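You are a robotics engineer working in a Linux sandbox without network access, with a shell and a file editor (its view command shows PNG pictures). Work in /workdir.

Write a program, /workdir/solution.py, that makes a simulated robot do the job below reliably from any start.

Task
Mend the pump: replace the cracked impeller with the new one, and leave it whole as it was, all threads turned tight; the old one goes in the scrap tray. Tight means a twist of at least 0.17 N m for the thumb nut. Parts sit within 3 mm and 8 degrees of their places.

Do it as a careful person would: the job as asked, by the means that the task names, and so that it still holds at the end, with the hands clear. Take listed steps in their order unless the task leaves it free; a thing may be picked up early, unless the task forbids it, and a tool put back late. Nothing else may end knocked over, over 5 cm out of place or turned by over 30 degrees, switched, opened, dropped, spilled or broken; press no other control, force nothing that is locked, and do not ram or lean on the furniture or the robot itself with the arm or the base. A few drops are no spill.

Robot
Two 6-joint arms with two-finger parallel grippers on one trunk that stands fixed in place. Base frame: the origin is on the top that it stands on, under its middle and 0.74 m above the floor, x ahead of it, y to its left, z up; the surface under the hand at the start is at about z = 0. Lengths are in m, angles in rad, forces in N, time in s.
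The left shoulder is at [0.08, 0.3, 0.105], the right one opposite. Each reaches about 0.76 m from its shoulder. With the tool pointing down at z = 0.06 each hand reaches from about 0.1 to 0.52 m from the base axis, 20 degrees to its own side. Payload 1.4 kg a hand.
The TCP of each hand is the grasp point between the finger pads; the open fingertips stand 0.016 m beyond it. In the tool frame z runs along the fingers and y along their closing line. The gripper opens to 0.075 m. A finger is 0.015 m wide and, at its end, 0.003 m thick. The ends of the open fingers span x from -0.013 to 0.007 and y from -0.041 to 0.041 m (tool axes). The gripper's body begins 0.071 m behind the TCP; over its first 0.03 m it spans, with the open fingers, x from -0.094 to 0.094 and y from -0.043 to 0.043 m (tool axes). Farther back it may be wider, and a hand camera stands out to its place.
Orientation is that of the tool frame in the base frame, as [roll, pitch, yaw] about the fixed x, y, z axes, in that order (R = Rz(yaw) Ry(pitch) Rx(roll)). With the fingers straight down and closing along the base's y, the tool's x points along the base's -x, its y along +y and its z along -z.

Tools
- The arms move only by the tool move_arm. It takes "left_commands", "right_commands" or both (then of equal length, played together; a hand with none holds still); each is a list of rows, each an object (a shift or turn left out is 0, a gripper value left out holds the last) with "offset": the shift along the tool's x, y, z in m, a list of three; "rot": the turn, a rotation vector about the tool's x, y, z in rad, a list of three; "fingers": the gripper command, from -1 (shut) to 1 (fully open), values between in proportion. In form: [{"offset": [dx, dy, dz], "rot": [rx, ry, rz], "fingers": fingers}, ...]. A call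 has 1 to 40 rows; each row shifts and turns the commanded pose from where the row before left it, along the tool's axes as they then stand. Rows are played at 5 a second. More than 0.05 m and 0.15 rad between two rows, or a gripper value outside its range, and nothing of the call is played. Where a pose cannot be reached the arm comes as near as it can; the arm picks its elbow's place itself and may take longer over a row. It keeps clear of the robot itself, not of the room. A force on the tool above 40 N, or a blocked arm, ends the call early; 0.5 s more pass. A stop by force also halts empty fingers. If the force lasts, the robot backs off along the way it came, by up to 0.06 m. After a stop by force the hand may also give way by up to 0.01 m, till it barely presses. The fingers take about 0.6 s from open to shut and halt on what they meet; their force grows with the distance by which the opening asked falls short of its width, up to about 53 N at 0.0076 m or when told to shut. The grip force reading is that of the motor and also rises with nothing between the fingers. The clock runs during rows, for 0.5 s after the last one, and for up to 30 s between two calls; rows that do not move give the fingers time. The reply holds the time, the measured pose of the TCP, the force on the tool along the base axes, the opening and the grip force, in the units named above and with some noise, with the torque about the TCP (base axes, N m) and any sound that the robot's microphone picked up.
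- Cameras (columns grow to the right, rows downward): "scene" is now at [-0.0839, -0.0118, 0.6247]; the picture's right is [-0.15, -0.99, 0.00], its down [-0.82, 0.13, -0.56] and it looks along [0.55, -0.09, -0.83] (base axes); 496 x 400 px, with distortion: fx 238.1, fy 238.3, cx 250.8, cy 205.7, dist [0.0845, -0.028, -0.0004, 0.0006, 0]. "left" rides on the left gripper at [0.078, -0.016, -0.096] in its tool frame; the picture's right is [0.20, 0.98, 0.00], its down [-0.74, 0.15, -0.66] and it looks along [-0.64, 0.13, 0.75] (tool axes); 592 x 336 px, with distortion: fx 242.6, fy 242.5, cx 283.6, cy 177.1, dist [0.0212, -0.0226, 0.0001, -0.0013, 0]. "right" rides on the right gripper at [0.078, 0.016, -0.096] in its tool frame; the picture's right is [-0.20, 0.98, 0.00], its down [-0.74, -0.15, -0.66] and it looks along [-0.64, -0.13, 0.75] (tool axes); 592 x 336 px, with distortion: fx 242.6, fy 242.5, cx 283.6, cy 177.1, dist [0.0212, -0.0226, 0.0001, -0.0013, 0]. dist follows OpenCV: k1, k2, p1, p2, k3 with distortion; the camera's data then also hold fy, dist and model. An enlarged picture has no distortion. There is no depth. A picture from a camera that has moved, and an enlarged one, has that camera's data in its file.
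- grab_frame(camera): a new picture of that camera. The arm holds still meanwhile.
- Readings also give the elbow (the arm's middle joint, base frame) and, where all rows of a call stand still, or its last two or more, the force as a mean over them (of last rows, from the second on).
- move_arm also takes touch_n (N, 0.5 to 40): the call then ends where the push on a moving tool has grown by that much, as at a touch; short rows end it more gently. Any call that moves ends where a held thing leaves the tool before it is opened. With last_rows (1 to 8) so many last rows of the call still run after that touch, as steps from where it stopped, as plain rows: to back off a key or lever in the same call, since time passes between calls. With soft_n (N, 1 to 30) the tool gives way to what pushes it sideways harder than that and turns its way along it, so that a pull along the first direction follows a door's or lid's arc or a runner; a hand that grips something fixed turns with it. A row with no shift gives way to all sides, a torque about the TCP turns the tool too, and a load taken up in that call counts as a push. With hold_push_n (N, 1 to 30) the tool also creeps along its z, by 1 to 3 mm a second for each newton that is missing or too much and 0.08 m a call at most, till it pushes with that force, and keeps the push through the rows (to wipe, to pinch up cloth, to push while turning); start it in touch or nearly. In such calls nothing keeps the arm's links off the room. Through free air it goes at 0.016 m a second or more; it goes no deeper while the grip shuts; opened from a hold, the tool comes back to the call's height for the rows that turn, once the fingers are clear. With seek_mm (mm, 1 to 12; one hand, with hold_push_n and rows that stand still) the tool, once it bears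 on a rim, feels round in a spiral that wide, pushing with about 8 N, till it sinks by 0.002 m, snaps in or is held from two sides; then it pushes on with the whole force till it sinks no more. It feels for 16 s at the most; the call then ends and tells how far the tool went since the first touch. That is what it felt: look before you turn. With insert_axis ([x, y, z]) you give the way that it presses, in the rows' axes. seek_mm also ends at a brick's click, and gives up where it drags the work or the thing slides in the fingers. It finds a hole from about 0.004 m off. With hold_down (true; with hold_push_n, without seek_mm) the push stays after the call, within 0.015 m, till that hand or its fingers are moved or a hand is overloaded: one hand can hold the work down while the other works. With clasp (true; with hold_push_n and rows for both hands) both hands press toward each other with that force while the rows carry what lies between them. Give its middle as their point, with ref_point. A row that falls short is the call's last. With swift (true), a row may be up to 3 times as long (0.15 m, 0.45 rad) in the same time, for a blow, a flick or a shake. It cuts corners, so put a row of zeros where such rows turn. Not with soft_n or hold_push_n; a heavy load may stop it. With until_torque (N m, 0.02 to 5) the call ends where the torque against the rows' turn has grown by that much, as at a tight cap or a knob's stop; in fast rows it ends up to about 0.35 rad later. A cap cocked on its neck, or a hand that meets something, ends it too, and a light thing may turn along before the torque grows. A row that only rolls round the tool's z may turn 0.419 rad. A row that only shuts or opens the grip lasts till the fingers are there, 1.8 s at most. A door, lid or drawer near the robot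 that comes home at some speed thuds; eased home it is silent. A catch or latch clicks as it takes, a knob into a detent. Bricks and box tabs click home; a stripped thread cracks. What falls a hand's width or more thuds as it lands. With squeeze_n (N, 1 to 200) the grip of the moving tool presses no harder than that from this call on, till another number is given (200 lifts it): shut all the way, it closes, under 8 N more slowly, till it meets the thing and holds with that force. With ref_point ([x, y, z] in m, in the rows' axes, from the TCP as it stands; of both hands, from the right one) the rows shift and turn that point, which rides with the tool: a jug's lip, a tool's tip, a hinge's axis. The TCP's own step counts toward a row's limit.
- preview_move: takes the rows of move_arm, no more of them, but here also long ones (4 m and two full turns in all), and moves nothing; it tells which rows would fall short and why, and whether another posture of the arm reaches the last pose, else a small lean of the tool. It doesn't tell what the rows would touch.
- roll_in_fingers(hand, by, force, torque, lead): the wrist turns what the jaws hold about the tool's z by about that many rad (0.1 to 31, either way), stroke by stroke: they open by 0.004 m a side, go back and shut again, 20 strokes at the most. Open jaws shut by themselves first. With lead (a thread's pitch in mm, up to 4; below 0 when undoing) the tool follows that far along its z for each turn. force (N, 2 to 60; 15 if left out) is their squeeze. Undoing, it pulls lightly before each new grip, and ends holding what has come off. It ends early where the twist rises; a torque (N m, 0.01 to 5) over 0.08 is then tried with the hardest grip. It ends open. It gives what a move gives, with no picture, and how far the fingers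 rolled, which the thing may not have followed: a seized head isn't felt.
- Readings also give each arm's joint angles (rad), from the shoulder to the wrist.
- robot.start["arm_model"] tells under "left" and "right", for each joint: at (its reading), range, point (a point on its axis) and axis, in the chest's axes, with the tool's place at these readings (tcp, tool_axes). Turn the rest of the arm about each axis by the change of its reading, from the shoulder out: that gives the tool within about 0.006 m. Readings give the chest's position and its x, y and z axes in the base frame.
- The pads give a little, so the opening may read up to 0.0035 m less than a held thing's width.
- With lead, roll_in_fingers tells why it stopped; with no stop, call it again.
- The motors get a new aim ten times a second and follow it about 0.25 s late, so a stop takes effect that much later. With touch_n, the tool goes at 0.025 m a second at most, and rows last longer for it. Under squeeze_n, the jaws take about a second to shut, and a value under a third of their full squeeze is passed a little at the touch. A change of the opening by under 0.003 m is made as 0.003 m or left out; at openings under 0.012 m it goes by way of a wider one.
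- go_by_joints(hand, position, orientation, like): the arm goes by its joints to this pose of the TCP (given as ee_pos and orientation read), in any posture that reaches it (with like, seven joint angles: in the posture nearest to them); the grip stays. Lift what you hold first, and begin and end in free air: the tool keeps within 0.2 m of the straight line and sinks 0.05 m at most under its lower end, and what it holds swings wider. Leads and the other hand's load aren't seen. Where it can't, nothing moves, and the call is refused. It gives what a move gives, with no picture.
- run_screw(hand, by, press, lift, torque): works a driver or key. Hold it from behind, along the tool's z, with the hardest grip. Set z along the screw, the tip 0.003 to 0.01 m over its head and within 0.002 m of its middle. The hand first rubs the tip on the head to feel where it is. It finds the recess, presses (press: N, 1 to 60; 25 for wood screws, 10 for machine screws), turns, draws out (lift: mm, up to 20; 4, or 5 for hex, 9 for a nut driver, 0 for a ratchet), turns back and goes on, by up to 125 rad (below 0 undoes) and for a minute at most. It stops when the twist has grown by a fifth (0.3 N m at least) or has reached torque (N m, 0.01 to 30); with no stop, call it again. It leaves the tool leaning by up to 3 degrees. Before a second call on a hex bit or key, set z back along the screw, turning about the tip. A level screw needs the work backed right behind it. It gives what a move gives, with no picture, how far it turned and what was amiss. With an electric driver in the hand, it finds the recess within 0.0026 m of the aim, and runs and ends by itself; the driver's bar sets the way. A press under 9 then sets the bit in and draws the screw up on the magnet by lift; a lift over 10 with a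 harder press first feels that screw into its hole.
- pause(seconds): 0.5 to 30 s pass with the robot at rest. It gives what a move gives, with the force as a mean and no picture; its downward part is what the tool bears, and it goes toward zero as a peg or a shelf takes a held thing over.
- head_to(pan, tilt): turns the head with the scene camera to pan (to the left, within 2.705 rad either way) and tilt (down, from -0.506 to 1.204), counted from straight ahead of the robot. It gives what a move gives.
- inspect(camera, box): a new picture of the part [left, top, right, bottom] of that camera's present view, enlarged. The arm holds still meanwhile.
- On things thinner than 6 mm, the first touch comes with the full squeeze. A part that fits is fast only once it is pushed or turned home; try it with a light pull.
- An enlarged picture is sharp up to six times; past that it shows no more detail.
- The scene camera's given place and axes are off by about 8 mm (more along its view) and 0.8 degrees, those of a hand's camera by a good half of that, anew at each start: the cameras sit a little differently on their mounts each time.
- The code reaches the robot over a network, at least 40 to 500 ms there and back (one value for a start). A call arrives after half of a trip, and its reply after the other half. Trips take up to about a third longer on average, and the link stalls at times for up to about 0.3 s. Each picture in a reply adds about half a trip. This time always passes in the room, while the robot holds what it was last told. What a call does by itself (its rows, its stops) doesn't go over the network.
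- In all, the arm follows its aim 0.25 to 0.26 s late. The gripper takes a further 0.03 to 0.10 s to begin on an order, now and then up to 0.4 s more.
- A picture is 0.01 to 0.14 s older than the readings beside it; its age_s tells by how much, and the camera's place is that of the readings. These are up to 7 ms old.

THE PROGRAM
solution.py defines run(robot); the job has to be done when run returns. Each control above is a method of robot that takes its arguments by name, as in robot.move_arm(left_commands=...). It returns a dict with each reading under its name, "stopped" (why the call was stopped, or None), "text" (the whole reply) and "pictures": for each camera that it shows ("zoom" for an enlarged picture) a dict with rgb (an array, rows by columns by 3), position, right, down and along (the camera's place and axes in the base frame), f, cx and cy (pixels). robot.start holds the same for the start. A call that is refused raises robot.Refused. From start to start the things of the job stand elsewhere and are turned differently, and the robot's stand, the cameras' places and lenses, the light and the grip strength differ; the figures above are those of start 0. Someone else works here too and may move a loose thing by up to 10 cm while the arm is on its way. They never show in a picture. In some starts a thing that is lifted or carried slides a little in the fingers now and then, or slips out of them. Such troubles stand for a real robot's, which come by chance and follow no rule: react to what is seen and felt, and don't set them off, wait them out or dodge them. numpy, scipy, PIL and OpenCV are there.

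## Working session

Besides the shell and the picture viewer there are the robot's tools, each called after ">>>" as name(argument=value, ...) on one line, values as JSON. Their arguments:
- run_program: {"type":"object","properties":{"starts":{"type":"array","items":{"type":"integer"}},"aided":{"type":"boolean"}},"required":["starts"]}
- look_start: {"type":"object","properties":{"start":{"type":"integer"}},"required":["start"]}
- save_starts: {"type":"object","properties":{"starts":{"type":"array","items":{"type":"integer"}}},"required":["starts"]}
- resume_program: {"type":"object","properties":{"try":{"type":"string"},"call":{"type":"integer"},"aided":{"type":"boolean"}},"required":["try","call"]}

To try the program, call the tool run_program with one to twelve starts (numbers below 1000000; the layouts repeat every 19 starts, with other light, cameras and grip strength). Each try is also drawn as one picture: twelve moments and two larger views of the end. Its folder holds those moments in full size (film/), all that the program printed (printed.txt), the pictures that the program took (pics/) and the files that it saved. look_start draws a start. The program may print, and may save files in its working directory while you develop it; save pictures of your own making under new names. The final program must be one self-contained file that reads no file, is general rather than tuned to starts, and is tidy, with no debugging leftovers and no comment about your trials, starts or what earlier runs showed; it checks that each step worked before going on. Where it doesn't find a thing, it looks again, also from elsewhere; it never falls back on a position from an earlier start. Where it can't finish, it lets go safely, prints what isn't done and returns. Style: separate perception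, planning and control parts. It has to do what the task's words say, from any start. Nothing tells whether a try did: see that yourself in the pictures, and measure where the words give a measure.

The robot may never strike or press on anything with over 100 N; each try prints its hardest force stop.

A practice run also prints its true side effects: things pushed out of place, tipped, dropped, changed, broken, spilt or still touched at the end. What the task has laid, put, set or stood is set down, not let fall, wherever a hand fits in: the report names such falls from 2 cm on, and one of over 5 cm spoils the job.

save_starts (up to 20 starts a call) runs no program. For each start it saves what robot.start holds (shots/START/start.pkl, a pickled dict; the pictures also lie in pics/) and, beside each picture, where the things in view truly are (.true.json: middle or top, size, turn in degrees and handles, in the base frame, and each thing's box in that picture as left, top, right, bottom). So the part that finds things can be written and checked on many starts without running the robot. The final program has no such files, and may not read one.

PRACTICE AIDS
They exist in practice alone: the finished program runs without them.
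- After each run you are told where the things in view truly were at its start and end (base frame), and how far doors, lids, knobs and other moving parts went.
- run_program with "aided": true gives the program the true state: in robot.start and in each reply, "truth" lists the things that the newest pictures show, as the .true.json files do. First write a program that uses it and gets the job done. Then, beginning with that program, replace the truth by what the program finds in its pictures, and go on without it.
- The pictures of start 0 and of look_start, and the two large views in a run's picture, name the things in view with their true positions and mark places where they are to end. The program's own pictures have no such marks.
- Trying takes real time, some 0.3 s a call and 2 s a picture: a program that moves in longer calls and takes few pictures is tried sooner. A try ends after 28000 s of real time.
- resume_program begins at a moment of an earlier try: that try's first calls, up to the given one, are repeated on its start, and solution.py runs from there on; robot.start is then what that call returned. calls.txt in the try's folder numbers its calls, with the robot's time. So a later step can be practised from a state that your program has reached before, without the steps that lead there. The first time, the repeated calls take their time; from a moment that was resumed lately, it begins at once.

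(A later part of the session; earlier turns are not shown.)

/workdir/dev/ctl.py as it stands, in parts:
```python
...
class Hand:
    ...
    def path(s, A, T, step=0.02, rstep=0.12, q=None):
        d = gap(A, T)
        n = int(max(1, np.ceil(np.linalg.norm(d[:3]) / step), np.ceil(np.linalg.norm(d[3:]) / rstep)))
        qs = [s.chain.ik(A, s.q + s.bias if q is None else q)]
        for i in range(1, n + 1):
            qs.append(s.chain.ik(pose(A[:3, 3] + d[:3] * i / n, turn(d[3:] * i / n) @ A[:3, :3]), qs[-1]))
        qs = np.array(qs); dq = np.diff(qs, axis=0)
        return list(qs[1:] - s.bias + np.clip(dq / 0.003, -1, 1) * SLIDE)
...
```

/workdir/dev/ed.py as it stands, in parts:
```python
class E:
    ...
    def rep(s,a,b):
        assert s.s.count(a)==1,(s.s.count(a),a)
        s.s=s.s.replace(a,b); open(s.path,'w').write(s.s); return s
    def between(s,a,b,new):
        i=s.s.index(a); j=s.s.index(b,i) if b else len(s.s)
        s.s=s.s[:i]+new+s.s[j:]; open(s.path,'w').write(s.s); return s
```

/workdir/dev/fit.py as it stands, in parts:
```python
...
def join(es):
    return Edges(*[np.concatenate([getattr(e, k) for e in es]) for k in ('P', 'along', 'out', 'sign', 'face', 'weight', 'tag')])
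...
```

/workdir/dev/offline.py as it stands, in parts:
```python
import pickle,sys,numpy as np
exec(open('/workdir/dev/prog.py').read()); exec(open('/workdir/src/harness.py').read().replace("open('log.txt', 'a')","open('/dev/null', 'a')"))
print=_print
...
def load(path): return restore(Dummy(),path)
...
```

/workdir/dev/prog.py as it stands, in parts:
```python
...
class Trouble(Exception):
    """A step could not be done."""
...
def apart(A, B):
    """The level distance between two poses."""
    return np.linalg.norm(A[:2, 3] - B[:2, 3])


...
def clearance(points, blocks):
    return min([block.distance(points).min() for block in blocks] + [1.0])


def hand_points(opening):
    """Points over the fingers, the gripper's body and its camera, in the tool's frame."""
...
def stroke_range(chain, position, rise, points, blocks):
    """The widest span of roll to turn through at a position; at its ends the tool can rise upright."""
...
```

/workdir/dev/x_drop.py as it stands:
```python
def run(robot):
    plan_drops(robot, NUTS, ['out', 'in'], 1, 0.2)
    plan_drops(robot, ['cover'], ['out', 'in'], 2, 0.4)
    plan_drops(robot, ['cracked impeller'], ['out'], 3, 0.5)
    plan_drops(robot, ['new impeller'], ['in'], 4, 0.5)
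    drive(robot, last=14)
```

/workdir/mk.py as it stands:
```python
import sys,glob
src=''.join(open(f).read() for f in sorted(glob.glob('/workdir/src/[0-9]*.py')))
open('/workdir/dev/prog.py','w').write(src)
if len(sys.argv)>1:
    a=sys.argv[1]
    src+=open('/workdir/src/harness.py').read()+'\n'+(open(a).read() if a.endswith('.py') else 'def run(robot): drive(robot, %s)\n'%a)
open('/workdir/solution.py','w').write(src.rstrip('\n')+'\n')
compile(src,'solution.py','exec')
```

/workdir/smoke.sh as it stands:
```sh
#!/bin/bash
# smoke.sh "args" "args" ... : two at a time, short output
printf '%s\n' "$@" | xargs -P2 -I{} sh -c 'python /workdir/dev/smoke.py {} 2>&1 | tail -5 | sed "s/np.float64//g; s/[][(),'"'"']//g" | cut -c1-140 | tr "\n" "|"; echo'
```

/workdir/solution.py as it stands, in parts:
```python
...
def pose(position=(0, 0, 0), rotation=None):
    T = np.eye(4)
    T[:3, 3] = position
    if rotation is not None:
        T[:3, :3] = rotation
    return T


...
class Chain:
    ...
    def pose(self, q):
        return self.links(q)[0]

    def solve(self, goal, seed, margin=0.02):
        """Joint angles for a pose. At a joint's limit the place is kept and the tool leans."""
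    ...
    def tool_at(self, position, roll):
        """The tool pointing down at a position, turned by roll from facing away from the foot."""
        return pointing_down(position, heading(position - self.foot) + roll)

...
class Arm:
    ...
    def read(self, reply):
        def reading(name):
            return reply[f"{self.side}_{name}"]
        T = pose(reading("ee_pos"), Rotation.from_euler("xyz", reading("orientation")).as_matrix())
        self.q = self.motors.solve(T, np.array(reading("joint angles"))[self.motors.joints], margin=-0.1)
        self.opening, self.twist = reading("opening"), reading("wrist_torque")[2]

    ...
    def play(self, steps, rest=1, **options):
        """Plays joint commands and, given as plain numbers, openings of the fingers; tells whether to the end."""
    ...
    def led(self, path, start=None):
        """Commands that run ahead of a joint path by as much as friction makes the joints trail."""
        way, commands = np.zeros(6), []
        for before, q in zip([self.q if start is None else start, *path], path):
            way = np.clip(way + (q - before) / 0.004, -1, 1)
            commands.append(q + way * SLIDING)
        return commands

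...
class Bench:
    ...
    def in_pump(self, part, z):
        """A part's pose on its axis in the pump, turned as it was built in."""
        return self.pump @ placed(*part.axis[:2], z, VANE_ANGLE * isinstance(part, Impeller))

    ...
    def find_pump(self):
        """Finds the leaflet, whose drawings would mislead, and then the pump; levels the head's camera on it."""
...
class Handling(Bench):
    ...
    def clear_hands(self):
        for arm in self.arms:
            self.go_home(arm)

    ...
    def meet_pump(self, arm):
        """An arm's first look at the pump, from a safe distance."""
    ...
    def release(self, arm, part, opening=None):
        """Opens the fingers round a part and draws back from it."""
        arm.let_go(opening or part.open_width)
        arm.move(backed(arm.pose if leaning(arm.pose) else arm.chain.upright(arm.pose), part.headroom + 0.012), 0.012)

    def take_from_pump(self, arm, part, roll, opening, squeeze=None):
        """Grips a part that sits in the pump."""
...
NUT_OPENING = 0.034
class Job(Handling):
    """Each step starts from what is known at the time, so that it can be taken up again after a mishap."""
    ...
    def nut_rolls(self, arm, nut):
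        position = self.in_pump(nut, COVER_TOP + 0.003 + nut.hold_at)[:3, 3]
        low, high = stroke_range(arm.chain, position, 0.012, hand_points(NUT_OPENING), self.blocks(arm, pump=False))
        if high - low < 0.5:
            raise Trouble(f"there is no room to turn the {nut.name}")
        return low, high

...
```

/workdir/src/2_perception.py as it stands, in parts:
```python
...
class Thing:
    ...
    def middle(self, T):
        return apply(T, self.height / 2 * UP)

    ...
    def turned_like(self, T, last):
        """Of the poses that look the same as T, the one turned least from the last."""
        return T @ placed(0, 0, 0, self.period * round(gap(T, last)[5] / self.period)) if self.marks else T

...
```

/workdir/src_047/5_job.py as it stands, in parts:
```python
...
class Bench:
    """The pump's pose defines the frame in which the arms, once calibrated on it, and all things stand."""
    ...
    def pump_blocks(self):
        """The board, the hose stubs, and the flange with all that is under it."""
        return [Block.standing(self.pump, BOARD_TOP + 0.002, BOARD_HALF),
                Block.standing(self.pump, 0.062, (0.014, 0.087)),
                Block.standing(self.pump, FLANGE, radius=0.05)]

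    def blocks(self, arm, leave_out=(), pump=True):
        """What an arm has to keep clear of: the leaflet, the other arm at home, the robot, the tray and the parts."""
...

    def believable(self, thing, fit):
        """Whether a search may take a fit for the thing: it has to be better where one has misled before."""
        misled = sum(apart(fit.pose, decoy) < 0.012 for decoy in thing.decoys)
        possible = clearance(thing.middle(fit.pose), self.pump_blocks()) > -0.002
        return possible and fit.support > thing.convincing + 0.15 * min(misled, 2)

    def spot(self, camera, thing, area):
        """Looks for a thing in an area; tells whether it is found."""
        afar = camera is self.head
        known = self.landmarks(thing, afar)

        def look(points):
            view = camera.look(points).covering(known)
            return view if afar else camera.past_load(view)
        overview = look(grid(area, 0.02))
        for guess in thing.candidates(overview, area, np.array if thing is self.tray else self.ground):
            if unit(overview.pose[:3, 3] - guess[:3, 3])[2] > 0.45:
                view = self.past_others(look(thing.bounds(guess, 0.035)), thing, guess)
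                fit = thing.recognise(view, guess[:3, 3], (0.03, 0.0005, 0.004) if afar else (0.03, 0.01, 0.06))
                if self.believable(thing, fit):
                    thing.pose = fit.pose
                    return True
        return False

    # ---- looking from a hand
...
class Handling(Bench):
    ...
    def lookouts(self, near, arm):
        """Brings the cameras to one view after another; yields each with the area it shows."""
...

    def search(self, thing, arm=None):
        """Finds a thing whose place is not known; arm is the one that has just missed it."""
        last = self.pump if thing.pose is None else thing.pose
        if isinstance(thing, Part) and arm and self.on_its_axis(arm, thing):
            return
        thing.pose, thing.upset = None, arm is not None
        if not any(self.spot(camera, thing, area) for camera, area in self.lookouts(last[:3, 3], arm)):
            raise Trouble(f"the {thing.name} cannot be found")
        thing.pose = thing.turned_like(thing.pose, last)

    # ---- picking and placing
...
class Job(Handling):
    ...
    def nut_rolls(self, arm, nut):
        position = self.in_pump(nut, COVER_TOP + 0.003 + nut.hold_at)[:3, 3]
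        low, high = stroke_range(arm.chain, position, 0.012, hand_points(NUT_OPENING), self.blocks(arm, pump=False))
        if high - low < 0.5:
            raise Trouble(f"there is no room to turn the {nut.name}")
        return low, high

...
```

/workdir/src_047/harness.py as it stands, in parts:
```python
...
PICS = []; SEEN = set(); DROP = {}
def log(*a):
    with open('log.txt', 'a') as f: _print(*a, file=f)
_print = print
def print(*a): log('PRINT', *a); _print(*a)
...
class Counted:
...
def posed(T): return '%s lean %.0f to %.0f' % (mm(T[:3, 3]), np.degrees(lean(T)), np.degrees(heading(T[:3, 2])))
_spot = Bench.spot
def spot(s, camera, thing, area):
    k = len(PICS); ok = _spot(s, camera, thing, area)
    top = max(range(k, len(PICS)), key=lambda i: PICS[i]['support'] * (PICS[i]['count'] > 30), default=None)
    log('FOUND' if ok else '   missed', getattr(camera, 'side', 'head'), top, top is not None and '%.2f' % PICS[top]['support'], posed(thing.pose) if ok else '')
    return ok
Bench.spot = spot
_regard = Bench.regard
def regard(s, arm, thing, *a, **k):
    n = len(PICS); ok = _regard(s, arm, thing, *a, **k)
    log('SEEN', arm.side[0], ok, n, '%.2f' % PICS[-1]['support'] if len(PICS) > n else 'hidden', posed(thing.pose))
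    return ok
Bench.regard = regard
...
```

View /workdir/runs/047_start156/film.png

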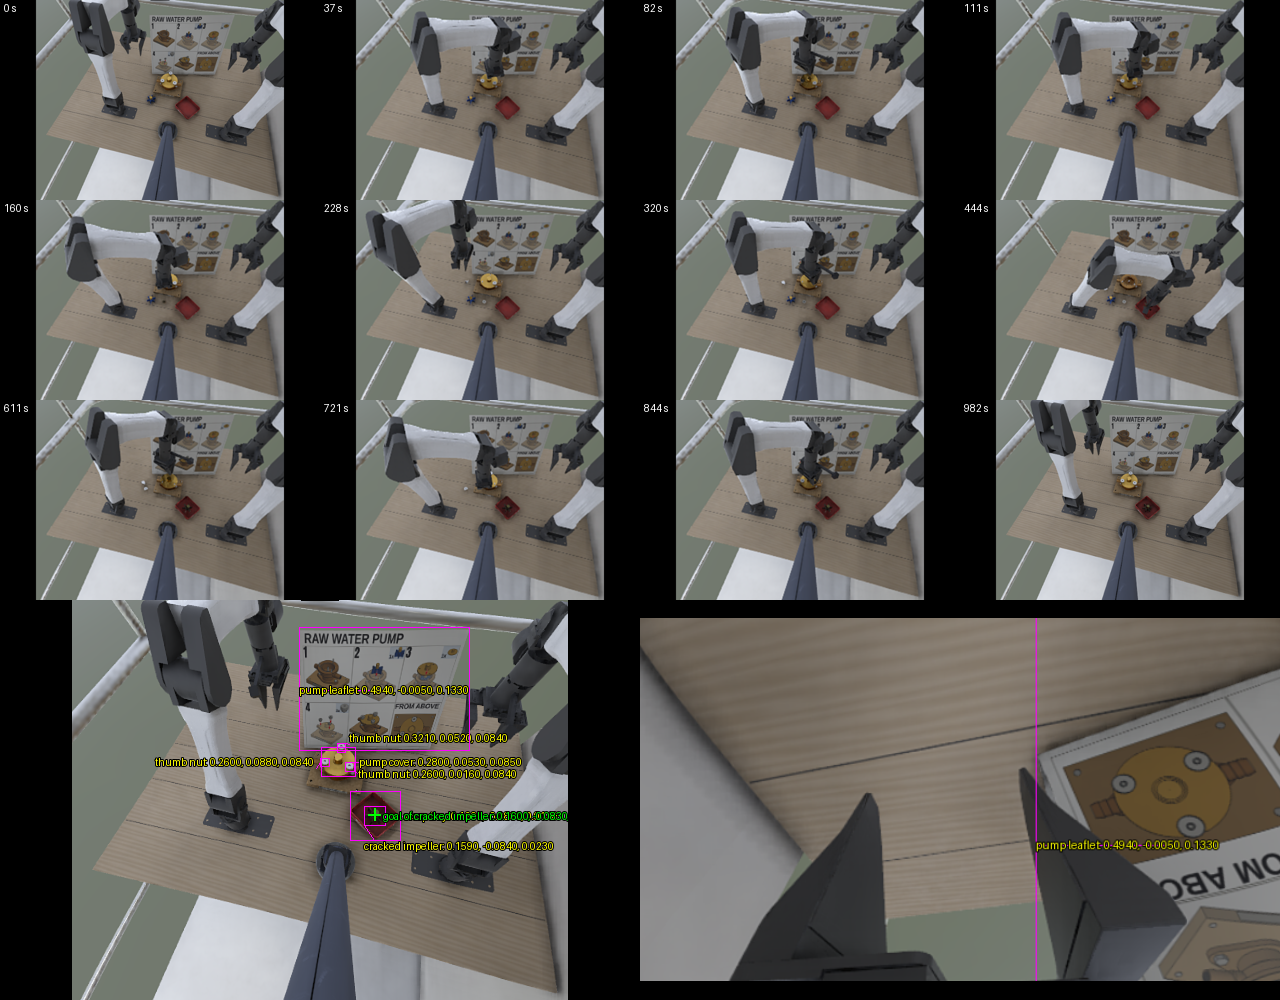

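```bash
cd /workdir && cat > dev/x_tight.py <<'E'
def run(robot):
    import glob
    now = robot.start
    starts = [pickle.load(open(f, 'rb')) for f in glob.glob('/workdir/shots/15[39]/start.pkl')]
    r = Counted(robot); r.start = pickle.load(open('/workdir/shots/%s/start.pkl' % open('/workdir/dev/which.txt').read().strip(), 'rb'))
    job = Job(r)
    for a in job.arms: a.read(now)
    job.find_pump()
    for part in job.nuts + [job.cover, job.old]: part.pose = job.in_pump(part, part.seat)
    arm = job.worker = min(job.arms, key=lambda arm: np.linalg.norm(arm.chain.foot - job.pump[:3, 3]))
    job.meet_pump(arm)
    for nut in job.nuts:
        low, high = job.nut_rolls(arm, nut)
        job.take_from_pump(arm, nut, high, NUT_OPENING)
        def yaw():
            c = [t for t in r.truth if t['name'] == 'thumb nut' and np.linalg.norm(np.array(t['centre'][:2]) - nut.pose[:2, 3]) < 0.015]
            return c[0]['yaw'] if c else None
        centre, roll, out = np.r_[nut.pose[:2, 3], arm.pose[2, 3]], high, []
        for k in range(22):
            roll -= 0.025
            arm.play(arm.led([arm.chain.solve(arm.chain.tool_at(centre, roll), arm.q)]), rest=2)
            out.append('%.2f:%s' % (arm.twist, yaw()))
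            if arm.twist > 0.42: break
        _print(nut.name, *out)
        job.release(arm, nut, NUT_OPENING)
    job.clear_hands()
E
echo 153 > dev/which.txt; python mk.py dev/x_tight.py; tail -1 runs/047_start153/calls.txt; tail -1 runs/047_start159/calls.txt
```

```text
543 972.1 s move_arm
569 929.6 s move_arm
```

>>> save_starts(starts=[153,159])

```text
shots/153: start.pkl, pics/000_scene.true.json, pics/000_right.true.json, pics/000_left.true.json
shots/159: start.pkl, pics/000_scene.true.json, pics/000_right.true.json, pics/000_left.true.json
```

>>> resume_program(try="047_start153", call=543, aided=true)

```text
start 153: the program ran to its end; ended at 1076 s after 77 calls; force stops 0; side effects: none; picture: runs/049_start153/film.png
truly, at the start (base frame, m): new impeller middle [0.302, 0.117, 0.019], turned -180.0 degrees; pump cover middle [0.28, -0.048, 0.085], turned -90.0 degrees; thumb nut middle [0.321, -0.048, 0.084], turned -90.0 degrees; thumb nut middle [0.259, -0.012, 0.084], turned -90.0 degrees; thumb nut middle [0.26, -0.084, 0.084], turned -90.0 degrees; scrap top [0.192, -0.225, 0.004], turned -115.0 degrees; scrap tray middle [0.192, -0.225, 0.014], turned -115.0 degrees; pump leaflet middle [0.554, -0.077, 0.133], turned -98.0 degrees
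truly, at the end (base frame, m): new impeller middle [0.28, -0.048, 0.069], turned -29.0 degrees; pump cover middle [0.28, -0.049, 0.085], turned -90.0 degrees; thumb nut middle [0.321, -0.048, 0.084], turned -129.0 degrees; thumb nut middle [0.26, -0.012, 0.084], turned -9.0 degrees; thumb nut middle [0.259, -0.084, 0.084], turned -4.0 degrees; cracked impeller middle [0.191, -0.226, 0.023], turned 174.0 degrees; scrap top [0.192, -0.225, 0.004], turned -115.0 degrees; scrap tray middle [0.192, -0.225, 0.014], turned -115.0 degrees; pump leaflet middle [0.554, -0.077, 0.133], turned -98.0 degrees
thumb nut 1 0.17:-122.0 0.31:-123.0 0.34:-124.0 0.39:-125.0 0.39:-126.0 0.39:-128.0 0.38:-128.0 0.47:-129.0
thumb nut 2 0.18:-3.0 0.19:-3.0 0.19:-4.0 0.20:-4.0 0.23:-4.0 0.17:-4.0 0.30:-4.0 0.30:-4.0 0.42:-5.0 0.41:-6.0 0.38:-7.0 0.42:-8.0 0.47:-8.0
thumb nut 3 0.21:4.0 0.29:4.0 0.30:3.0 0.37:2.0 0.34:1.0 0.37:0.0 0.31:-1.0 0.36:-1.0 0.39:-2.0 0.33:-2.0 0.36:-2.0 0.27:-3.0 0.29:-3.0 0.26:-3.0 0.18:-3.0 0.17:-3.0 0.20:-3.0 0.21:-3.0 0.20:-3.0 0.24:-3.0 0.26:-3.0 0.30:-4.0
```

```bash
cd /workdir; python mk.py dev/x_drop.py
```

```text
(no output)
```

>>> run_program(starts=[163,164,165,166,167,168,169,143], aided=true)

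```text
start 163: the program ran to its end; ended at 889 s after 417 calls; force stops 0; side effects: none; picture: runs/050_start163/film.png
truly, at the start (base frame, m): new impeller middle [0.176, -0.084, 0.019], turned 94.0 degrees; pump cover middle [0.28, 0.002, 0.085], turned -90.0 degrees; thumb nut middle [0.321, 0.002, 0.084], turned -90.0 degrees; thumb nut middle [0.259, 0.038, 0.084], turned -90.0 degrees; thumb nut middle [0.26, -0.034, 0.084], turned -90.0 degrees; scrap top [0.265, -0.207, 0.004], turned -97.0 degrees; scrap tray middle [0.265, -0.207, 0.014], turned -97.0 degrees; pump leaflet middle [0.512, 0.056, 0.133], turned -70.0 degrees
truly, at the end (base frame, m): pump cover middle [0.28, 0.003, 0.085], turned -90.0 degrees; thumb nut middle [0.15, 0.009, 0.008], turned -171.0 degrees; thumb nut middle [0.168, 0.072, 0.008], turned -127.0 degrees; thumb nut middle [0.271, 0.148, 0.008], turned 7.0 degrees; cracked impeller middle [0.266, -0.209, 0.023], turned -164.0 degrees; scrap top [0.265, -0.207, 0.004], turned -97.0 degrees; scrap tray middle [0.265, -0.207, 0.014], turned -97.0 degrees; pump leaflet middle [0.512, 0.056, 0.133], turned -70.0 degrees
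the thumb nut 1 slipped out of the fingers; trying again
the new impeller slipped out of the fingers; trying again
the thumb nut 1 slipped out of the fingers; trying again
there is no room to turn the thumb nut 1; trying again
there is no room to turn the thumb nut 1; trying again
there is no room to turn the thumb nut 1; trying again
there is no room to turn the thumb nut 1; trying again
there is no room to turn the thumb nut 1; trying again
there is no room to turn the thumb nut 1; trying again
step 8    low, high = self.nut_rolls(arm, nut)
                ~~~~~~~~~~~~~~^^^^^^^^^^
  File "solution.py", line 1892, in nut_rolls
    raise Trouble(f"there is no room to turn the {nut.name}")
<run_path>.Trouble: there is no room to turn the thumb nut 1

start 164: the program ran to its end; ended at 1100 s after 593 calls; force stops 0; side effects: none; picture: runs/050_start164/film.png
truly, at the start (base frame, m): new impeller middle [0.232, 0.062, 0.019], turned 178.0 degrees; pump cover middle [0.23, -0.098, 0.085], turned -90.0 degrees; thumb nut middle [0.271, -0.098, 0.084], turned -90.0 degrees; thumb nut middle [0.209, -0.062, 0.084], turned -90.0 degrees; thumb nut middle [0.21, -0.134, 0.084], turned -90.0 degrees; scrap top [0.259, -0.335, 0.004], turned -74.0 degrees; scrap tray middle [0.259, -0.335, 0.014], turned -74.0 degrees; pump leaflet middle [0.468, -0.198, 0.133], turned -98.0 degrees
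truly, at the end (base frame, m): pump cover middle [0.23, -0.099, 0.085], turned -90.0 degrees; thumb nut middle [0.271, -0.098, 0.084], turned 10.0 degrees; thumb nut middle [0.21, -0.062, 0.084], turned -7.0 degrees; thumb nut middle [0.21, -0.134, 0.084], turned 11.0 degrees; cracked impeller middle [0.259, -0.335, 0.023], turned -149.0 degrees; scrap top [0.259, -0.335, 0.004], turned -74.0 degrees; scrap tray middle [0.259, -0.335, 0.014], turned -74.0 degrees; pump leaflet middle [0.468, -0.198, 0.133], turned -98.0 degrees
the new impeller is no longer where it stood; trying again

start 165: the program ran to its end; ended at 1162 s after 647 calls; force stops 0; side effects: none; picture: runs/050_start165/film.png
truly, at the start (base frame, m): new impeller middle [0.197, 0.198, 0.019], turned -48.0 degrees; pump cover middle [0.33, -0.048, 0.085], turned -90.0 degrees; thumb nut middle [0.371, -0.048, 0.084], turned -90.0 degrees; thumb nut middle [0.309, -0.012, 0.084], turned -90.0 degrees; thumb nut middle [0.31, -0.084, 0.084], turned -90.0 degrees; scrap top [0.305, -0.292, 0.004], turned -118.0 degrees; scrap tray middle [0.305, -0.292, 0.014], turned -118.0 degrees; pump leaflet middle [0.561, -0.084, 0.133], turned -100.0 degrees
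truly, at the end (base frame, m): pump cover middle [0.33, -0.049, 0.085], turned -90.0 degrees; thumb nut middle [0.371, -0.048, 0.084], turned 22.0 degrees; thumb nut middle [0.309, -0.012, 0.084], turned 4.0 degrees; thumb nut middle [0.31, -0.084, 0.084], turned 13.0 degrees; cracked impeller middle [0.303, -0.292, 0.023], turned -67.0 degrees; scrap top [0.305, -0.293, 0.004], turned -118.0 degrees; scrap tray middle [0.305, -0.293, 0.014], turned -118.0 degrees; pump leaflet middle [0.561, -0.084, 0.133], turned -100.0 degrees
the thumb nut 2 slipped out of the fingers; trying again
the cracked impeller slipped out of the fingers; trying again
the cover slipped out of the fingers; trying again
the thumb nut 1 slipped out of the fingers; trying again

start 166: the program ran to its end; ended at 1201 s after 723 calls; force stops 0; side effects: none; picture: runs/050_start166/film.png
truly, at the start (base frame, m): new impeller middle [0.251, 0.176, 0.019], turned 28.0 degrees; pump cover middle [0.33, -0.048, 0.085], turned -90.0 degrees; thumb nut middle [0.371, -0.048, 0.084], turned -90.0 degrees; thumb nut middle [0.309, -0.012, 0.084], turned -90.0 degrees; thumb nut middle [0.31, -0.084, 0.084], turned -90.0 degrees; scrap top [0.24, -0.238, 0.004], turned -102.0 degrees; scrap tray middle [0.24, -0.238, 0.014], turned -102.0 degrees; pump leaflet middle [0.532, 0.06, 0.133], turned -90.0 degrees
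truly, at the end (base frame, m): pump cover middle [0.33, -0.048, 0.085], turned -91.0 degrees; thumb nut middle [0.31, -0.084, 0.084], turned -174.0 degrees; thumb nut middle [0.309, -0.012, 0.084], turned 2.0 degrees; thumb nut middle [0.371, -0.048, 0.084], turned 34.0 degrees; cracked impeller middle [0.24, -0.238, 0.023], turned 159.0 degrees; scrap top [0.24, -0.238, 0.004], turned -102.0 degrees; scrap tray middle [0.24, -0.238, 0.014], turned -102.0 degrees; pump leaflet middle [0.532, 0.06, 0.133], turned -90.0 degrees
the thumb nut 3 slipped out of the fingers; trying again
the thumb nut 1 is no longer where it stood; trying again

start 167: the program ran to its end; ended at 1111 s after 607 calls; force stops 0; side effects: none; picture: runs/050_start167/film.png
truly, at the start (base frame, m): new impeller middle [0.218, 0.215, 0.019], turned -125.0 degrees; pump cover middle [0.23, 0.052, 0.085], turned -90.0 degrees; thumb nut middle [0.271, 0.052, 0.084], turned -90.0 degrees; thumb nut middle [0.209, 0.088, 0.084], turned -90.0 degrees; thumb nut middle [0.21, 0.016, 0.084], turned -90.0 degrees; scrap top [0.164, -0.137, 0.004], turned -65.0 degrees; scrap tray middle [0.164, -0.137, 0.014], turned -65.0 degrees; pump leaflet middle [0.446, -0.077, 0.133], turned -101.0 degrees
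truly, at the end (base frame, m): pump cover middle [0.23, 0.051, 0.085], turned -90.0 degrees; thumb nut middle [0.271, 0.052, 0.084], turned 11.0 degrees; thumb nut middle [0.21, 0.088, 0.084], turned 4.0 degrees; thumb nut middle [0.21, 0.016, 0.084], turned 11.0 degrees; cracked impeller middle [0.166, -0.136, 0.023], turned 177.0 degrees; scrap top [0.164, -0.137, 0.004], turned -65.0 degrees; scrap tray middle [0.164, -0.137, 0.014], turned -65.0 degrees; pump leaflet middle [0.446, -0.077, 0.133], turned -101.0 degrees
the cracked impeller slipped out of the fingers; trying again
the new impeller slipped out of the fingers; trying again
the new impeller does not stand where it was put; trying again

start 168: the program ran to its end; ended at 1185 s after 650 calls; force stops 0; side effects: none; picture: runs/050_start168/film.png
truly, at the start (base frame, m): new impeller middle [0.382, -0.011, 0.019], turned -169.0 degrees; pump cover middle [0.28, 0.052, 0.085], turned -90.0 degrees; thumb nut middle [0.321, 0.052, 0.084], turned -90.0 degrees; thumb nut middle [0.259, 0.088, 0.084], turned -90.0 degrees; thumb nut middle [0.26, 0.016, 0.084], turned -90.0 degrees; scrap top [0.222, -0.123, 0.004], turned -93.0 degrees; scrap tray middle [0.222, -0.123, 0.014], turned -93.0 degrees; pump leaflet middle [0.535, 0.036, 0.133], turned -89.0 degrees
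truly, at the end (base frame, m): new impeller middle [0.28, 0.052, 0.069], turned -30.0 degrees; pump cover middle [0.281, 0.052, 0.085], turned -90.0 degrees; thumb nut middle [0.321, 0.052, 0.084], turned 5.0 degrees; thumb nut middle [0.26, 0.088, 0.084], turned 8.0 degrees; thumb nut middle [0.26, 0.016, 0.084], turned 2.0 degrees; cracked impeller middle [0.23, -0.137, 0.028], turned 84.0 degrees; scrap top [0.223, -0.136, 0.004], turned -100.0 degrees; scrap tray middle [0.223, -0.136, 0.014], turned -100.0 degrees; pump leaflet middle [0.535, 0.036, 0.133], turned -89.0 degrees
the cracked impeller slipped out of the fingers; trying again
the cover slipped out of the fingers; trying again

start 169: the program ran to its end; ended at 988 s after 614 calls; force stops 0; side effects: none; picture: runs/050_start169/film.png
truly, at the start (base frame, m): new impeller middle [0.158, 0.083, 0.019], turned 84.0 degrees; pump cover middle [0.28, -0.048, 0.085], turned -90.0 degrees; thumb nut middle [0.321, -0.048, 0.084], turned -90.0 degrees; thumb nut middle [0.259, -0.012, 0.084], turned -90.0 degrees; thumb nut middle [0.26, -0.084, 0.084], turned -90.0 degrees; scrap top [0.341, -0.275, 0.004], turned -88.0 degrees; scrap tray middle [0.341, -0.275, 0.014], turned -88.0 degrees; pump leaflet middle [0.558, -0.069, 0.133], turned -91.0 degrees
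truly, at the end (base frame, m): pump cover middle [0.28, -0.048, 0.085], turned -90.0 degrees; thumb nut middle [0.321, -0.048, 0.084], turned 18.0 degrees; thumb nut middle [0.26, -0.012, 0.084], turned 6.0 degrees; thumb nut middle [0.26, -0.084, 0.084], turned 24.0 degrees; cracked impeller middle [0.341, -0.274, 0.023], turned -133.0 degrees; scrap top [0.341, -0.275, 0.004], turned -88.0 degrees; scrap tray middle [0.341, -0.275, 0.014], turned -88.0 degrees; pump leaflet middle [0.558, -0.069, 0.133], turned -91.0 degrees
the new impeller slipped out of the fingers; trying again
the thumb nut 1 slipped out of the fingers; trying again

start 143: the program ran to its end; ended at 1104 s after 655 calls; force stops 0; side effects: none; picture: runs/050_start143/film.png
truly, at the start (base frame, m): new impeller middle [0.287, 0.192, 0.019], turned 144.0 degrees; pump cover middle [0.33, 0.052, 0.085], turned -90.0 degrees; thumb nut middle [0.371, 0.052, 0.084], turned -90.0 degrees; thumb nut middle [0.309, 0.088, 0.084], turned -90.0 degrees; thumb nut middle [0.31, 0.016, 0.084], turned -90.0 degrees; scrap top [0.23, -0.159, 0.004], turned -67.0 degrees; pump leaflet middle [0.523, 0.147, 0.133], turned -94.0 degrees; scrap tray middle [0.23, -0.159, 0.014], turned -67.0 degrees
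truly, at the end (base frame, m): pump cover middle [0.331, 0.052, 0.085], turned -90.0 degrees; thumb nut middle [0.371, 0.052, 0.084], turned 13.0 degrees; thumb nut middle [0.309, 0.088, 0.084], turned 54.0 degrees; thumb nut middle [0.31, 0.016, 0.084], turned 11.0 degrees; cracked impeller middle [0.232, -0.161, 0.023], turned -152.0 degrees; scrap top [0.23, -0.159, 0.004], turned -67.0 degrees; pump leaflet middle [0.523, 0.147, 0.133], turned -94.0 degrees; scrap tray middle [0.23, -0.159, 0.014], turned -67.0 degrees
the thumb nut 1 slipped out of the fingers; trying again
the cracked impeller slipped out of the fingers; trying again
the cover slipped out of the fingers; trying again
the thumb nut 2 slipped out of the fingers; trying again
```

```bash
cd /workdir; awk '/STEP 8/{f=1} f' runs/050_start163/log.txt | grep -v '^   fit\|^   corr' | sed 's/lag \[[^]]*\]//' | cut -c1-170 | head -50; grep -c '^!!' runs/050_*/log.txt;  grep -h '^!!' runs/050_*/log.txt | grep -v 'held thing\|emulated' | cut -c1-170 | head
```

```text
=== STEP 8 screw on thumb nut 1
385 835 l travel<travel<approach [143.5 9.9 69.0] [-0.1 0.1] roll -0.00  f [0.3, -1.7, 1.4] mz 0.03 w 0.0428
SEEN l True 157 0.99 [150.0 11.8 1.8] lean 0 to -67
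388 840 l travel<travel<approach [149.5 11.7 43.3] [0.1 -0.2] roll 0.01  f [-0.6, -0.2, 1.0] mz -0.01 w 0.0428
SEEN l True 158 0.46 [150.4 11.2 0.7] lean 0 to 67
390 844 l move<grip<pick_up [150.3 11.3 37.1] [0.0 -0.0] roll -0.00  f [0.2, -0.7, 1.4] mz 0.02 w 0.0428
391 846 l move<lower_fingers<grip [150.0 11.8 25.8] [-0.1 0.1] roll 0.00  f [-0.3, 0.3, 1.8] mz -0.03 w 0.0428
      T thumb nut (0.151, 0.008, 0.008) -171.0 1
392 848 l move_fingers<shut<close_on [149.5 11.8 26.0] [-0.0 0.1] roll -0.00  f [0.3, 0.1, 0.4] mz 0.01 w 0.0214
GRASP l True 0.0214 [149.5 11.8 26.0] lean 180 to 91
      T thumb nut (0.151, 0.008, 0.019) -172.0 1
393 849 l move<pick_up<fetch [148.9 12.8 37.5] [-0.1 0.3] roll -0.00  f [0.6, -0.1, -1.6] mz 0.0 w 0.0214 part [149.1 12.1 12.3]
   EMULATED DROP row 5 of 14
      T thumb nut (0.15, 0.009, 0.008) -171.0 0
!! 395 move_arm emulated heard: thud
396 855 l travel<travel<mate [291.8 6.5 142.6] [0.6 -0.6] roll 1.46  f [-0.2, 0.4, -0.2] mz -0.02 w 0.0
PRINT the thumb nut 1 slipped out of the fingers; trying again
397 856 l move_fingers<let_go<free_hands [291.6 6.3 142.6] [0.5 -0.5] roll 1.46  f [0.5, -0.9, -0.6] mz -0.02 w 0.034
398 858 l move<free_hands<<module> [292.0 6.4 163.8] [2.8 -3.6] roll 1.46  f [-0.8, -0.5, -1.8] mz -0.02 w 0.034
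400 864 l travel<travel<on_its_axis [318.7 6.3 140.9] [0.3 -0.6] roll -1.90  f [-0.6, 1.6, 0.7] mz -0.01 w 0.075
FOUND left 180 0.60 [330.8 26.5 83.3] lean 52 to -159
PRINT there is no room to turn the thumb nut 1; trying again
406 872 l move_fingers<let_go<free_hands [315.9 4.6 140.6] [0.1 -0.6] roll -1.90  f [0.0, -0.7, 0.1] mz 0.0 w 0.075
407 873 l move<free_hands<<module> [315.9 4.8 162.9] [2.4 -3.2] roll -1.90  f [-1.0, 1.5, -0.8] mz 0.0 w 0.075
PRINT there is no room to turn the thumb nut 1; trying again
408 875 l move_fingers<let_go<free_hands [316.9 4.7 162.5] [2.5 -3.3] roll -1.90  f [0.6, -1.5, 1.4] mz 0.03 w 0.075
409 876 l move<free_hands<<module> [316.4 4.4 185.3] [4.8 -5.8] roll -1.90  f [-0.2, 1.7, -1.5] mz -0.01 w 0.075
PRINT there is no room to turn the thumb nut 1; trying again
410 878 l move_fingers<let_go<free_hands [316.6 4.4 185.3] [4.8 -5.8] roll -1.90  f [0.3, -0.6, 0.3] mz 0.0 w 0.075
411 880 l move<free_hands<<module> [316.9 3.7 208.0] [7.3 -8.7] roll -1.91  f [1.0, 0.4, -0.8] mz -0.02 w 0.075
PRINT there is no room to turn the thumb nut 1; trying again
412 881 l move_fingers<let_go<free_hands [317.4 4.3 207.9] [7.3 -8.7] roll -1.91  f [0.0, 0.0, 0.1] mz 0.0 w 0.075
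413 883 l move<free_hands<<module> [318.0 3.5 230.7] [9.7 -11.5] roll -1.91  f [0.6, 0.4, -1.0] mz 0.0 w 0.075
PRINT there is no room to turn the thumb nut 1; trying again
414 884 l move_fingers<let_go<free_hands [318.4 3.6 230.1] [9.7 -11.5] roll -1.91  f [0.5, -1.2, 0.0] mz -0.01 w 0.075
415 886 l move<free_hands<<module> [317.3 3.0 252.8] [12.0 -14.1] roll -1.91  f [-1.4, -0.2, -1.6] mz 0.03 w 0.075
PRINT there is no room to turn the thumb nut 1; trying again
416 888 l move_fingers<let_go<free_hands [317.6 3.1 252.3] [11.9 -14.2] roll -1.91  f [2.8, -0.2, 2.1] mz -0.01 w 0.075
417 889 l move<free_hands<<module> [318.2 3.0 276.2] [14.3 -17.0] roll -1.90  f [0.2, 1.2, -2.2] mz -0.01 w 0.075
Traceback (most recent call last):
  File "solution.py", line 2242, in drive
    log('=== STEP', k, name); job.carry_out(step, *args); checkpoint(job, k)
                              ~~~~~~~~~~~~~^^^^^^^^^^^^^
  File "solution.py", line 2104, in carry_out
    return step(*args)
  File "solution.py", line 1959, in screw_on
    low, high = self.nut_rolls(arm, nut)
                ~~~~~~~~~~~~~~^^^^^^^^^^
  File "solution.py", line 1892, in nut_rolls
    raise Trouble(f"there is no room to turn the {nut.name}")
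runs/050_start143/log.txt:5
runs/050_start163/log.txt:4
runs/050_start164/log.txt:2
runs/050_start165/log.txt:6
runs/050_start166/log.txt:1
runs/050_start167/log.txt:5
runs/050_start168/log.txt:3
runs/050_start169/log.txt:3
!! 373 move_arm None the left tool went since the first touch: [-0.0008, 0.0, 0.0004]
!! 375 move_arm None the left tool went since the first touch: [0.0003, 0.0004, -0.0004]
!! 320 move_arm None the right tool went since the first touch: [-0.0002, -0.0004, -0.0008]
!! 405 move_arm None the right tool went since the first touch: [-0.0008, 0.0002, -0.001]
!! 417 move_arm None the right tool went since the first touch: [-0.001, 0.0003, -0.0006]
!! 473 move_arm stopped in row 5 (right hand): it sank and bears again, or is held from two sides; the commanded pose is now the measured one the right tool went since th
!! 371 move_arm None the left tool went since the first touch: [0.0, 0.0001, -0.0005]
!! 399 move_arm None the left tool went since the first touch: [0.0002, 0.0004, -0.0011]
!! 516 move_arm None the left tool went since the first touch: [0.0003, 0.0005, -0.0011]
!! 542 move_arm None the left tool went since the first touch: [-0.0004, 0.0, -0.0012]
```

```bash
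cd /workdir && cat > dev/ghosts.py <<'E'
import sys,re,glob,numpy as np
rows=[]
for f in sorted(sum((glob.glob('/workdir/runs/%s_*/log.txt'%r) for r in sys.argv[1:]),[])):
    L=open(f).read().split('\n'); name=None
    for i,l in enumerate(L):
        m=re.match(r'PRINT the (thumb nut|cover|new impeller|cracked impeller|scrap tray)',l)
        if m: name=m.group(1); n=0
        if l.startswith('   missed') and name: n+=1
        m=re.match(r'FOUND (\w+) \S+ (\S+) \[(\S+) (\S+) (\S+)\] lean (\d+)',l)
        if m and name:
            ok=None
            for k in L[i+1:]:
                if k.startswith('GRASP') and 'True' in k: ok=True; break
                if k.startswith('PRINT') and ('no longer' in k or 'seen where' in k or 'no room' in k): ok=False; break
                if k.startswith('PRINT'): ok='?'; break
            rows.append((name,m.group(1)=='head',float(m.group(2)),ok,n))
for name in sorted({r[0] for r in rows}):
    for ok in (True,False):
        for head in (False,True):
            s=sorted(r[2] for r in rows if r[0]==name and r[3] is ok and r[1]==head)
            if s: print(name,'real' if ok else 'ghost','head' if head else 'hand',len(s),' '.join('%d'%round(100*x) for x in s))
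    print('   misses before real find',np.bincount([r[4] for r in rows if r[0]==name and r[3] is True]))
E
python dev/ghosts.py 033 034 037 038 043 044 046 050
```

```text
cover real hand 6 74 75 80 86 87 97
cover real head 15 68 77 77 82 82 84 85 86 90 91 94 94 95 95 95
   misses before real find [ 4 15  1  0  0  0  0  0  1]
cracked impeller real hand 8 54 63 67 75 78 85 88 95
cracked impeller real head 4 78 88 97 99
cracked impeller ghost hand 3 50 63 72
   misses before real find [8 4]
new impeller real hand 8 59 84 85 88 88 89 92 92
new impeller real head 2 89 90
   misses before real find [8 2]
thumb nut real hand 79 59 59 61 62 64 65 65 66 66 66 66 67 67 67 67 68 68 68 69 69 70 70 71 71 71 71 71 72 72 73 73 73 73 73 74 74 74 74 75 76 76 76 77 77 77 77 77 77 77 78 78 79 79 80 80 80 80 81 83 83 83 84 84 84 84 88 88 88 88 89 90 91 93 95 98 98 99 100 100
thumb nut real head 56 55 56 56 57 60 60 61 61 64 65 66 66 67 68 69 70 70 71 71 71 71 73 74 75 75 76 77 77 77 78 78 79 79 80 80 81 81 82 84 84 85 88 88 88 89 90 93 93 95 96 97 97 97 98 98 100
thumb nut ghost hand 30 55 55 56 56 56 56 56 56 57 58 59 60 60 60 61 62 62 62 63 63 63 63 68 70 70 71 72 78 82 84
thumb nut ghost head 8 56 57 59 73 75 76 76 76
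   misses before real find [68 56  7  3  0  1]
```

```bash
cd /workdir && cat dev/ed.py && python - <<'E'
import sys; sys.path.insert(0,'dev')
from ed import *
e=E('src/5_job.py')
e.rep('''        low, high = stroke_range(arm.chain, position, 0.012, hand_points(NUT_OPENING), self.blocks(arm, pump=False))
''','''        blocks = self.blocks(arm, [nut], pump=False)
        low, high = stroke_range(arm.chain, position, 0.012, hand_points(NUT_OPENING), blocks)
''')
e.rep('''    def believable(self, thing, fit):
        """Whether a search may take a fit for the thing: it has to be better where one has misled before."""
        misled = sum(apart(fit.pose, decoy) < 0.012 for decoy in thing.decoys)
        possible = clearance(thing.middle(fit.pose), self.pump_blocks()) > -0.002
        return possible and fit.support > thing.convincing + 0.15 * min(misled, 2)

    def spot(self, camera, thing, area):
        """Looks for a thing in an area; tells whether it is found."""
''','''    def credit(self, thing, fit):
        """By how much a fit is better than a search asks; it asks more where a fit has misled before."""
        misled = sum(apart(fit.pose, decoy) < 0.012 for decoy in thing.decoys)
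        possible = clearance(thing.middle(fit.pose), self.pump_blocks()) > -0.002
        return possible * fit.support - thing.convincing - 0.15 * min(misled, 2)

    def spot(self, camera, thing, area):
        """Looks for a thing in an area; yields the fits that may be it."""
''')
e.rep('''                if self.believable(thing, fit):
                    thing.pose = fit.pose
                    return True
        return False
''','''                if self.credit(thing, fit) > 0:
                    yield fit
''')
e.rep('''    def search(self, thing, arm=None):
''','''    def best_sighting(self, thing, near, arm):
        """The first clear fit of a thing; a doubtful one is taken only once a few views have shown none better."""
        doubtful = []
        for looks, (camera, area) in enumerate(self.lookouts(near, arm), 1):
            for fit in self.spot(camera, thing, area):
                if self.credit(thing, fit) > 0.1:
                    return fit
                doubtful.append(fit)
            if doubtful and looks >= 4:
                return max(doubtful, key=lambda fit: self.credit(thing, fit))
        raise Trouble(f"the {thing.name} cannot be found")

    def search(self, thing, arm=None):
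''')
e.rep('''        if not any(self.spot(camera, thing, area) for camera, area in self.lookouts(last[:3, 3], arm)):
            raise Trouble(f"the {thing.name} cannot be found")
        thing.pose = thing.turned_like(thing.pose, last)
''','''        thing.pose = thing.turned_like(self.best_sighting(thing, last[:3, 3], arm).pose, last)
''')
h=E('src/harness.py')
h.between('_spot = Bench.spot','_regard = Bench.regard','''_spot = Bench.spot
def spot(s, camera, thing, area):
    for fit in _spot(s, camera, thing, area):
        fit.by = getattr(camera, 'side', 'head'), len(PICS)
        log('   maybe', *fit.by, '%.2f' % fit.support, posed(fit.pose)); yield fit
    log('   missed', getattr(camera, 'side', 'head'), len(PICS))
Bench.spot = spot
_best = Handling.best_sighting
def best_sighting(s, *a):
    fit = _best(s, *a); log('FOUND', *fit.by, '%.2f' % fit.support, posed(fit.pose)); return fit
Handling.best_sighting = best_sighting
''')
E
grep -n "_regard = " src/harness.py; sed -n '/^class Fit/,/^def refine/p' src/2_perception.py; grep -n "spot\b\|\.spot\|believable" dev/smoke.py | head; for r in 037 038 050; do grep -h -m2 '^FOUND' runs/${r}_*/log.txt | awk '{printf "%s%s ", substr($2,1,1), $4}'; done
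```

```text
class E:
    def __init__(s,path): s.path='/workdir/'+path; s.s=open(s.path).read()
    def rep(s,a,b):
        assert s.s.count(a)==1,(s.s.count(a),a)
        s.s=s.s.replace(a,b); open(s.path,'w').write(s.s); return s
    def between(s,a,b,new):
        i=s.s.index(a); j=s.s.index(b,i) if b else len(s.s)
        s.s=s.s[:i]+new+s.s[j:]; open(s.path,'w').write(s.s); return s
83:_regard = Bench.regard
class Fit:
    """A shape's pose in the base frame, and the share of its edges that the picture bears out."""

    def __init__(self, T, support, count=0):
        self.pose, self.support, self.count = T, support, count


def refine(view, shape, start, prior, spread, reach, squash):
59:    if 'spot' in names:
h0.80 h0.90 h0.78 h0.88 h0.89 h0.80 h0.84 h0.88 l1.00 h0.87 h0.96 h0.93 h0.83 h0.94 h0.78 h0.91 h0.76 h0.89 h0.76 h0.85 h0.95 h0.79 h0.84 h0.84 h0.80 h0.91 h0.84 h0.90 h0.91 h0.93 h0.93 h0.93 h0.81 h0.88 h0.84 h0.93 h0.89 h0.90 h0.78 h0.93 h0.92 h0.85 h0.99 h0.86 h0.95 h0.89 h0.81 h0.87 h0.81 h0.87 h0.78 h0.93 h0.78 h0.92 h0.81 h0.91 h0.88 h0.77 h0.82 h0.82 h0.91 h0.86 h0.91 h0.82 
```

```bash
cd /workdir && python mk.py && python dev/lint.py && ./smoke.sh '0' '7 drop=cover inplace=1' '5 move=new miss=9' '3 drop=nut' && python mk.py dev/x_drop.py
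```

```text
once: ['__add__']
2134 lines; >120: 0 >130: 0 max 120
The pump is mended.|0 calls 363 29s clearance 0.0138 approach pick_up fetch lean 1.0 play glide move hover|
the cover slipped out of the fingers; trying again|The pump is mended.|7 calls 377 30s clearance 0.0139 approach pick_up fetch lean 1.2 play glide move hover|
the new impeller is no longer where it stood; trying again|The pump is mended.|5 calls 373 34s clearance 0.0138 approach pick_up fetch lean 1.2 play glide move hover|
the thumb nut 1 slipped out of the fingers; trying again|The pump is mended.|3 calls 359 36s clearance 0.0049 approach pick_up fetch lean 1.3 play glide move hover|
```

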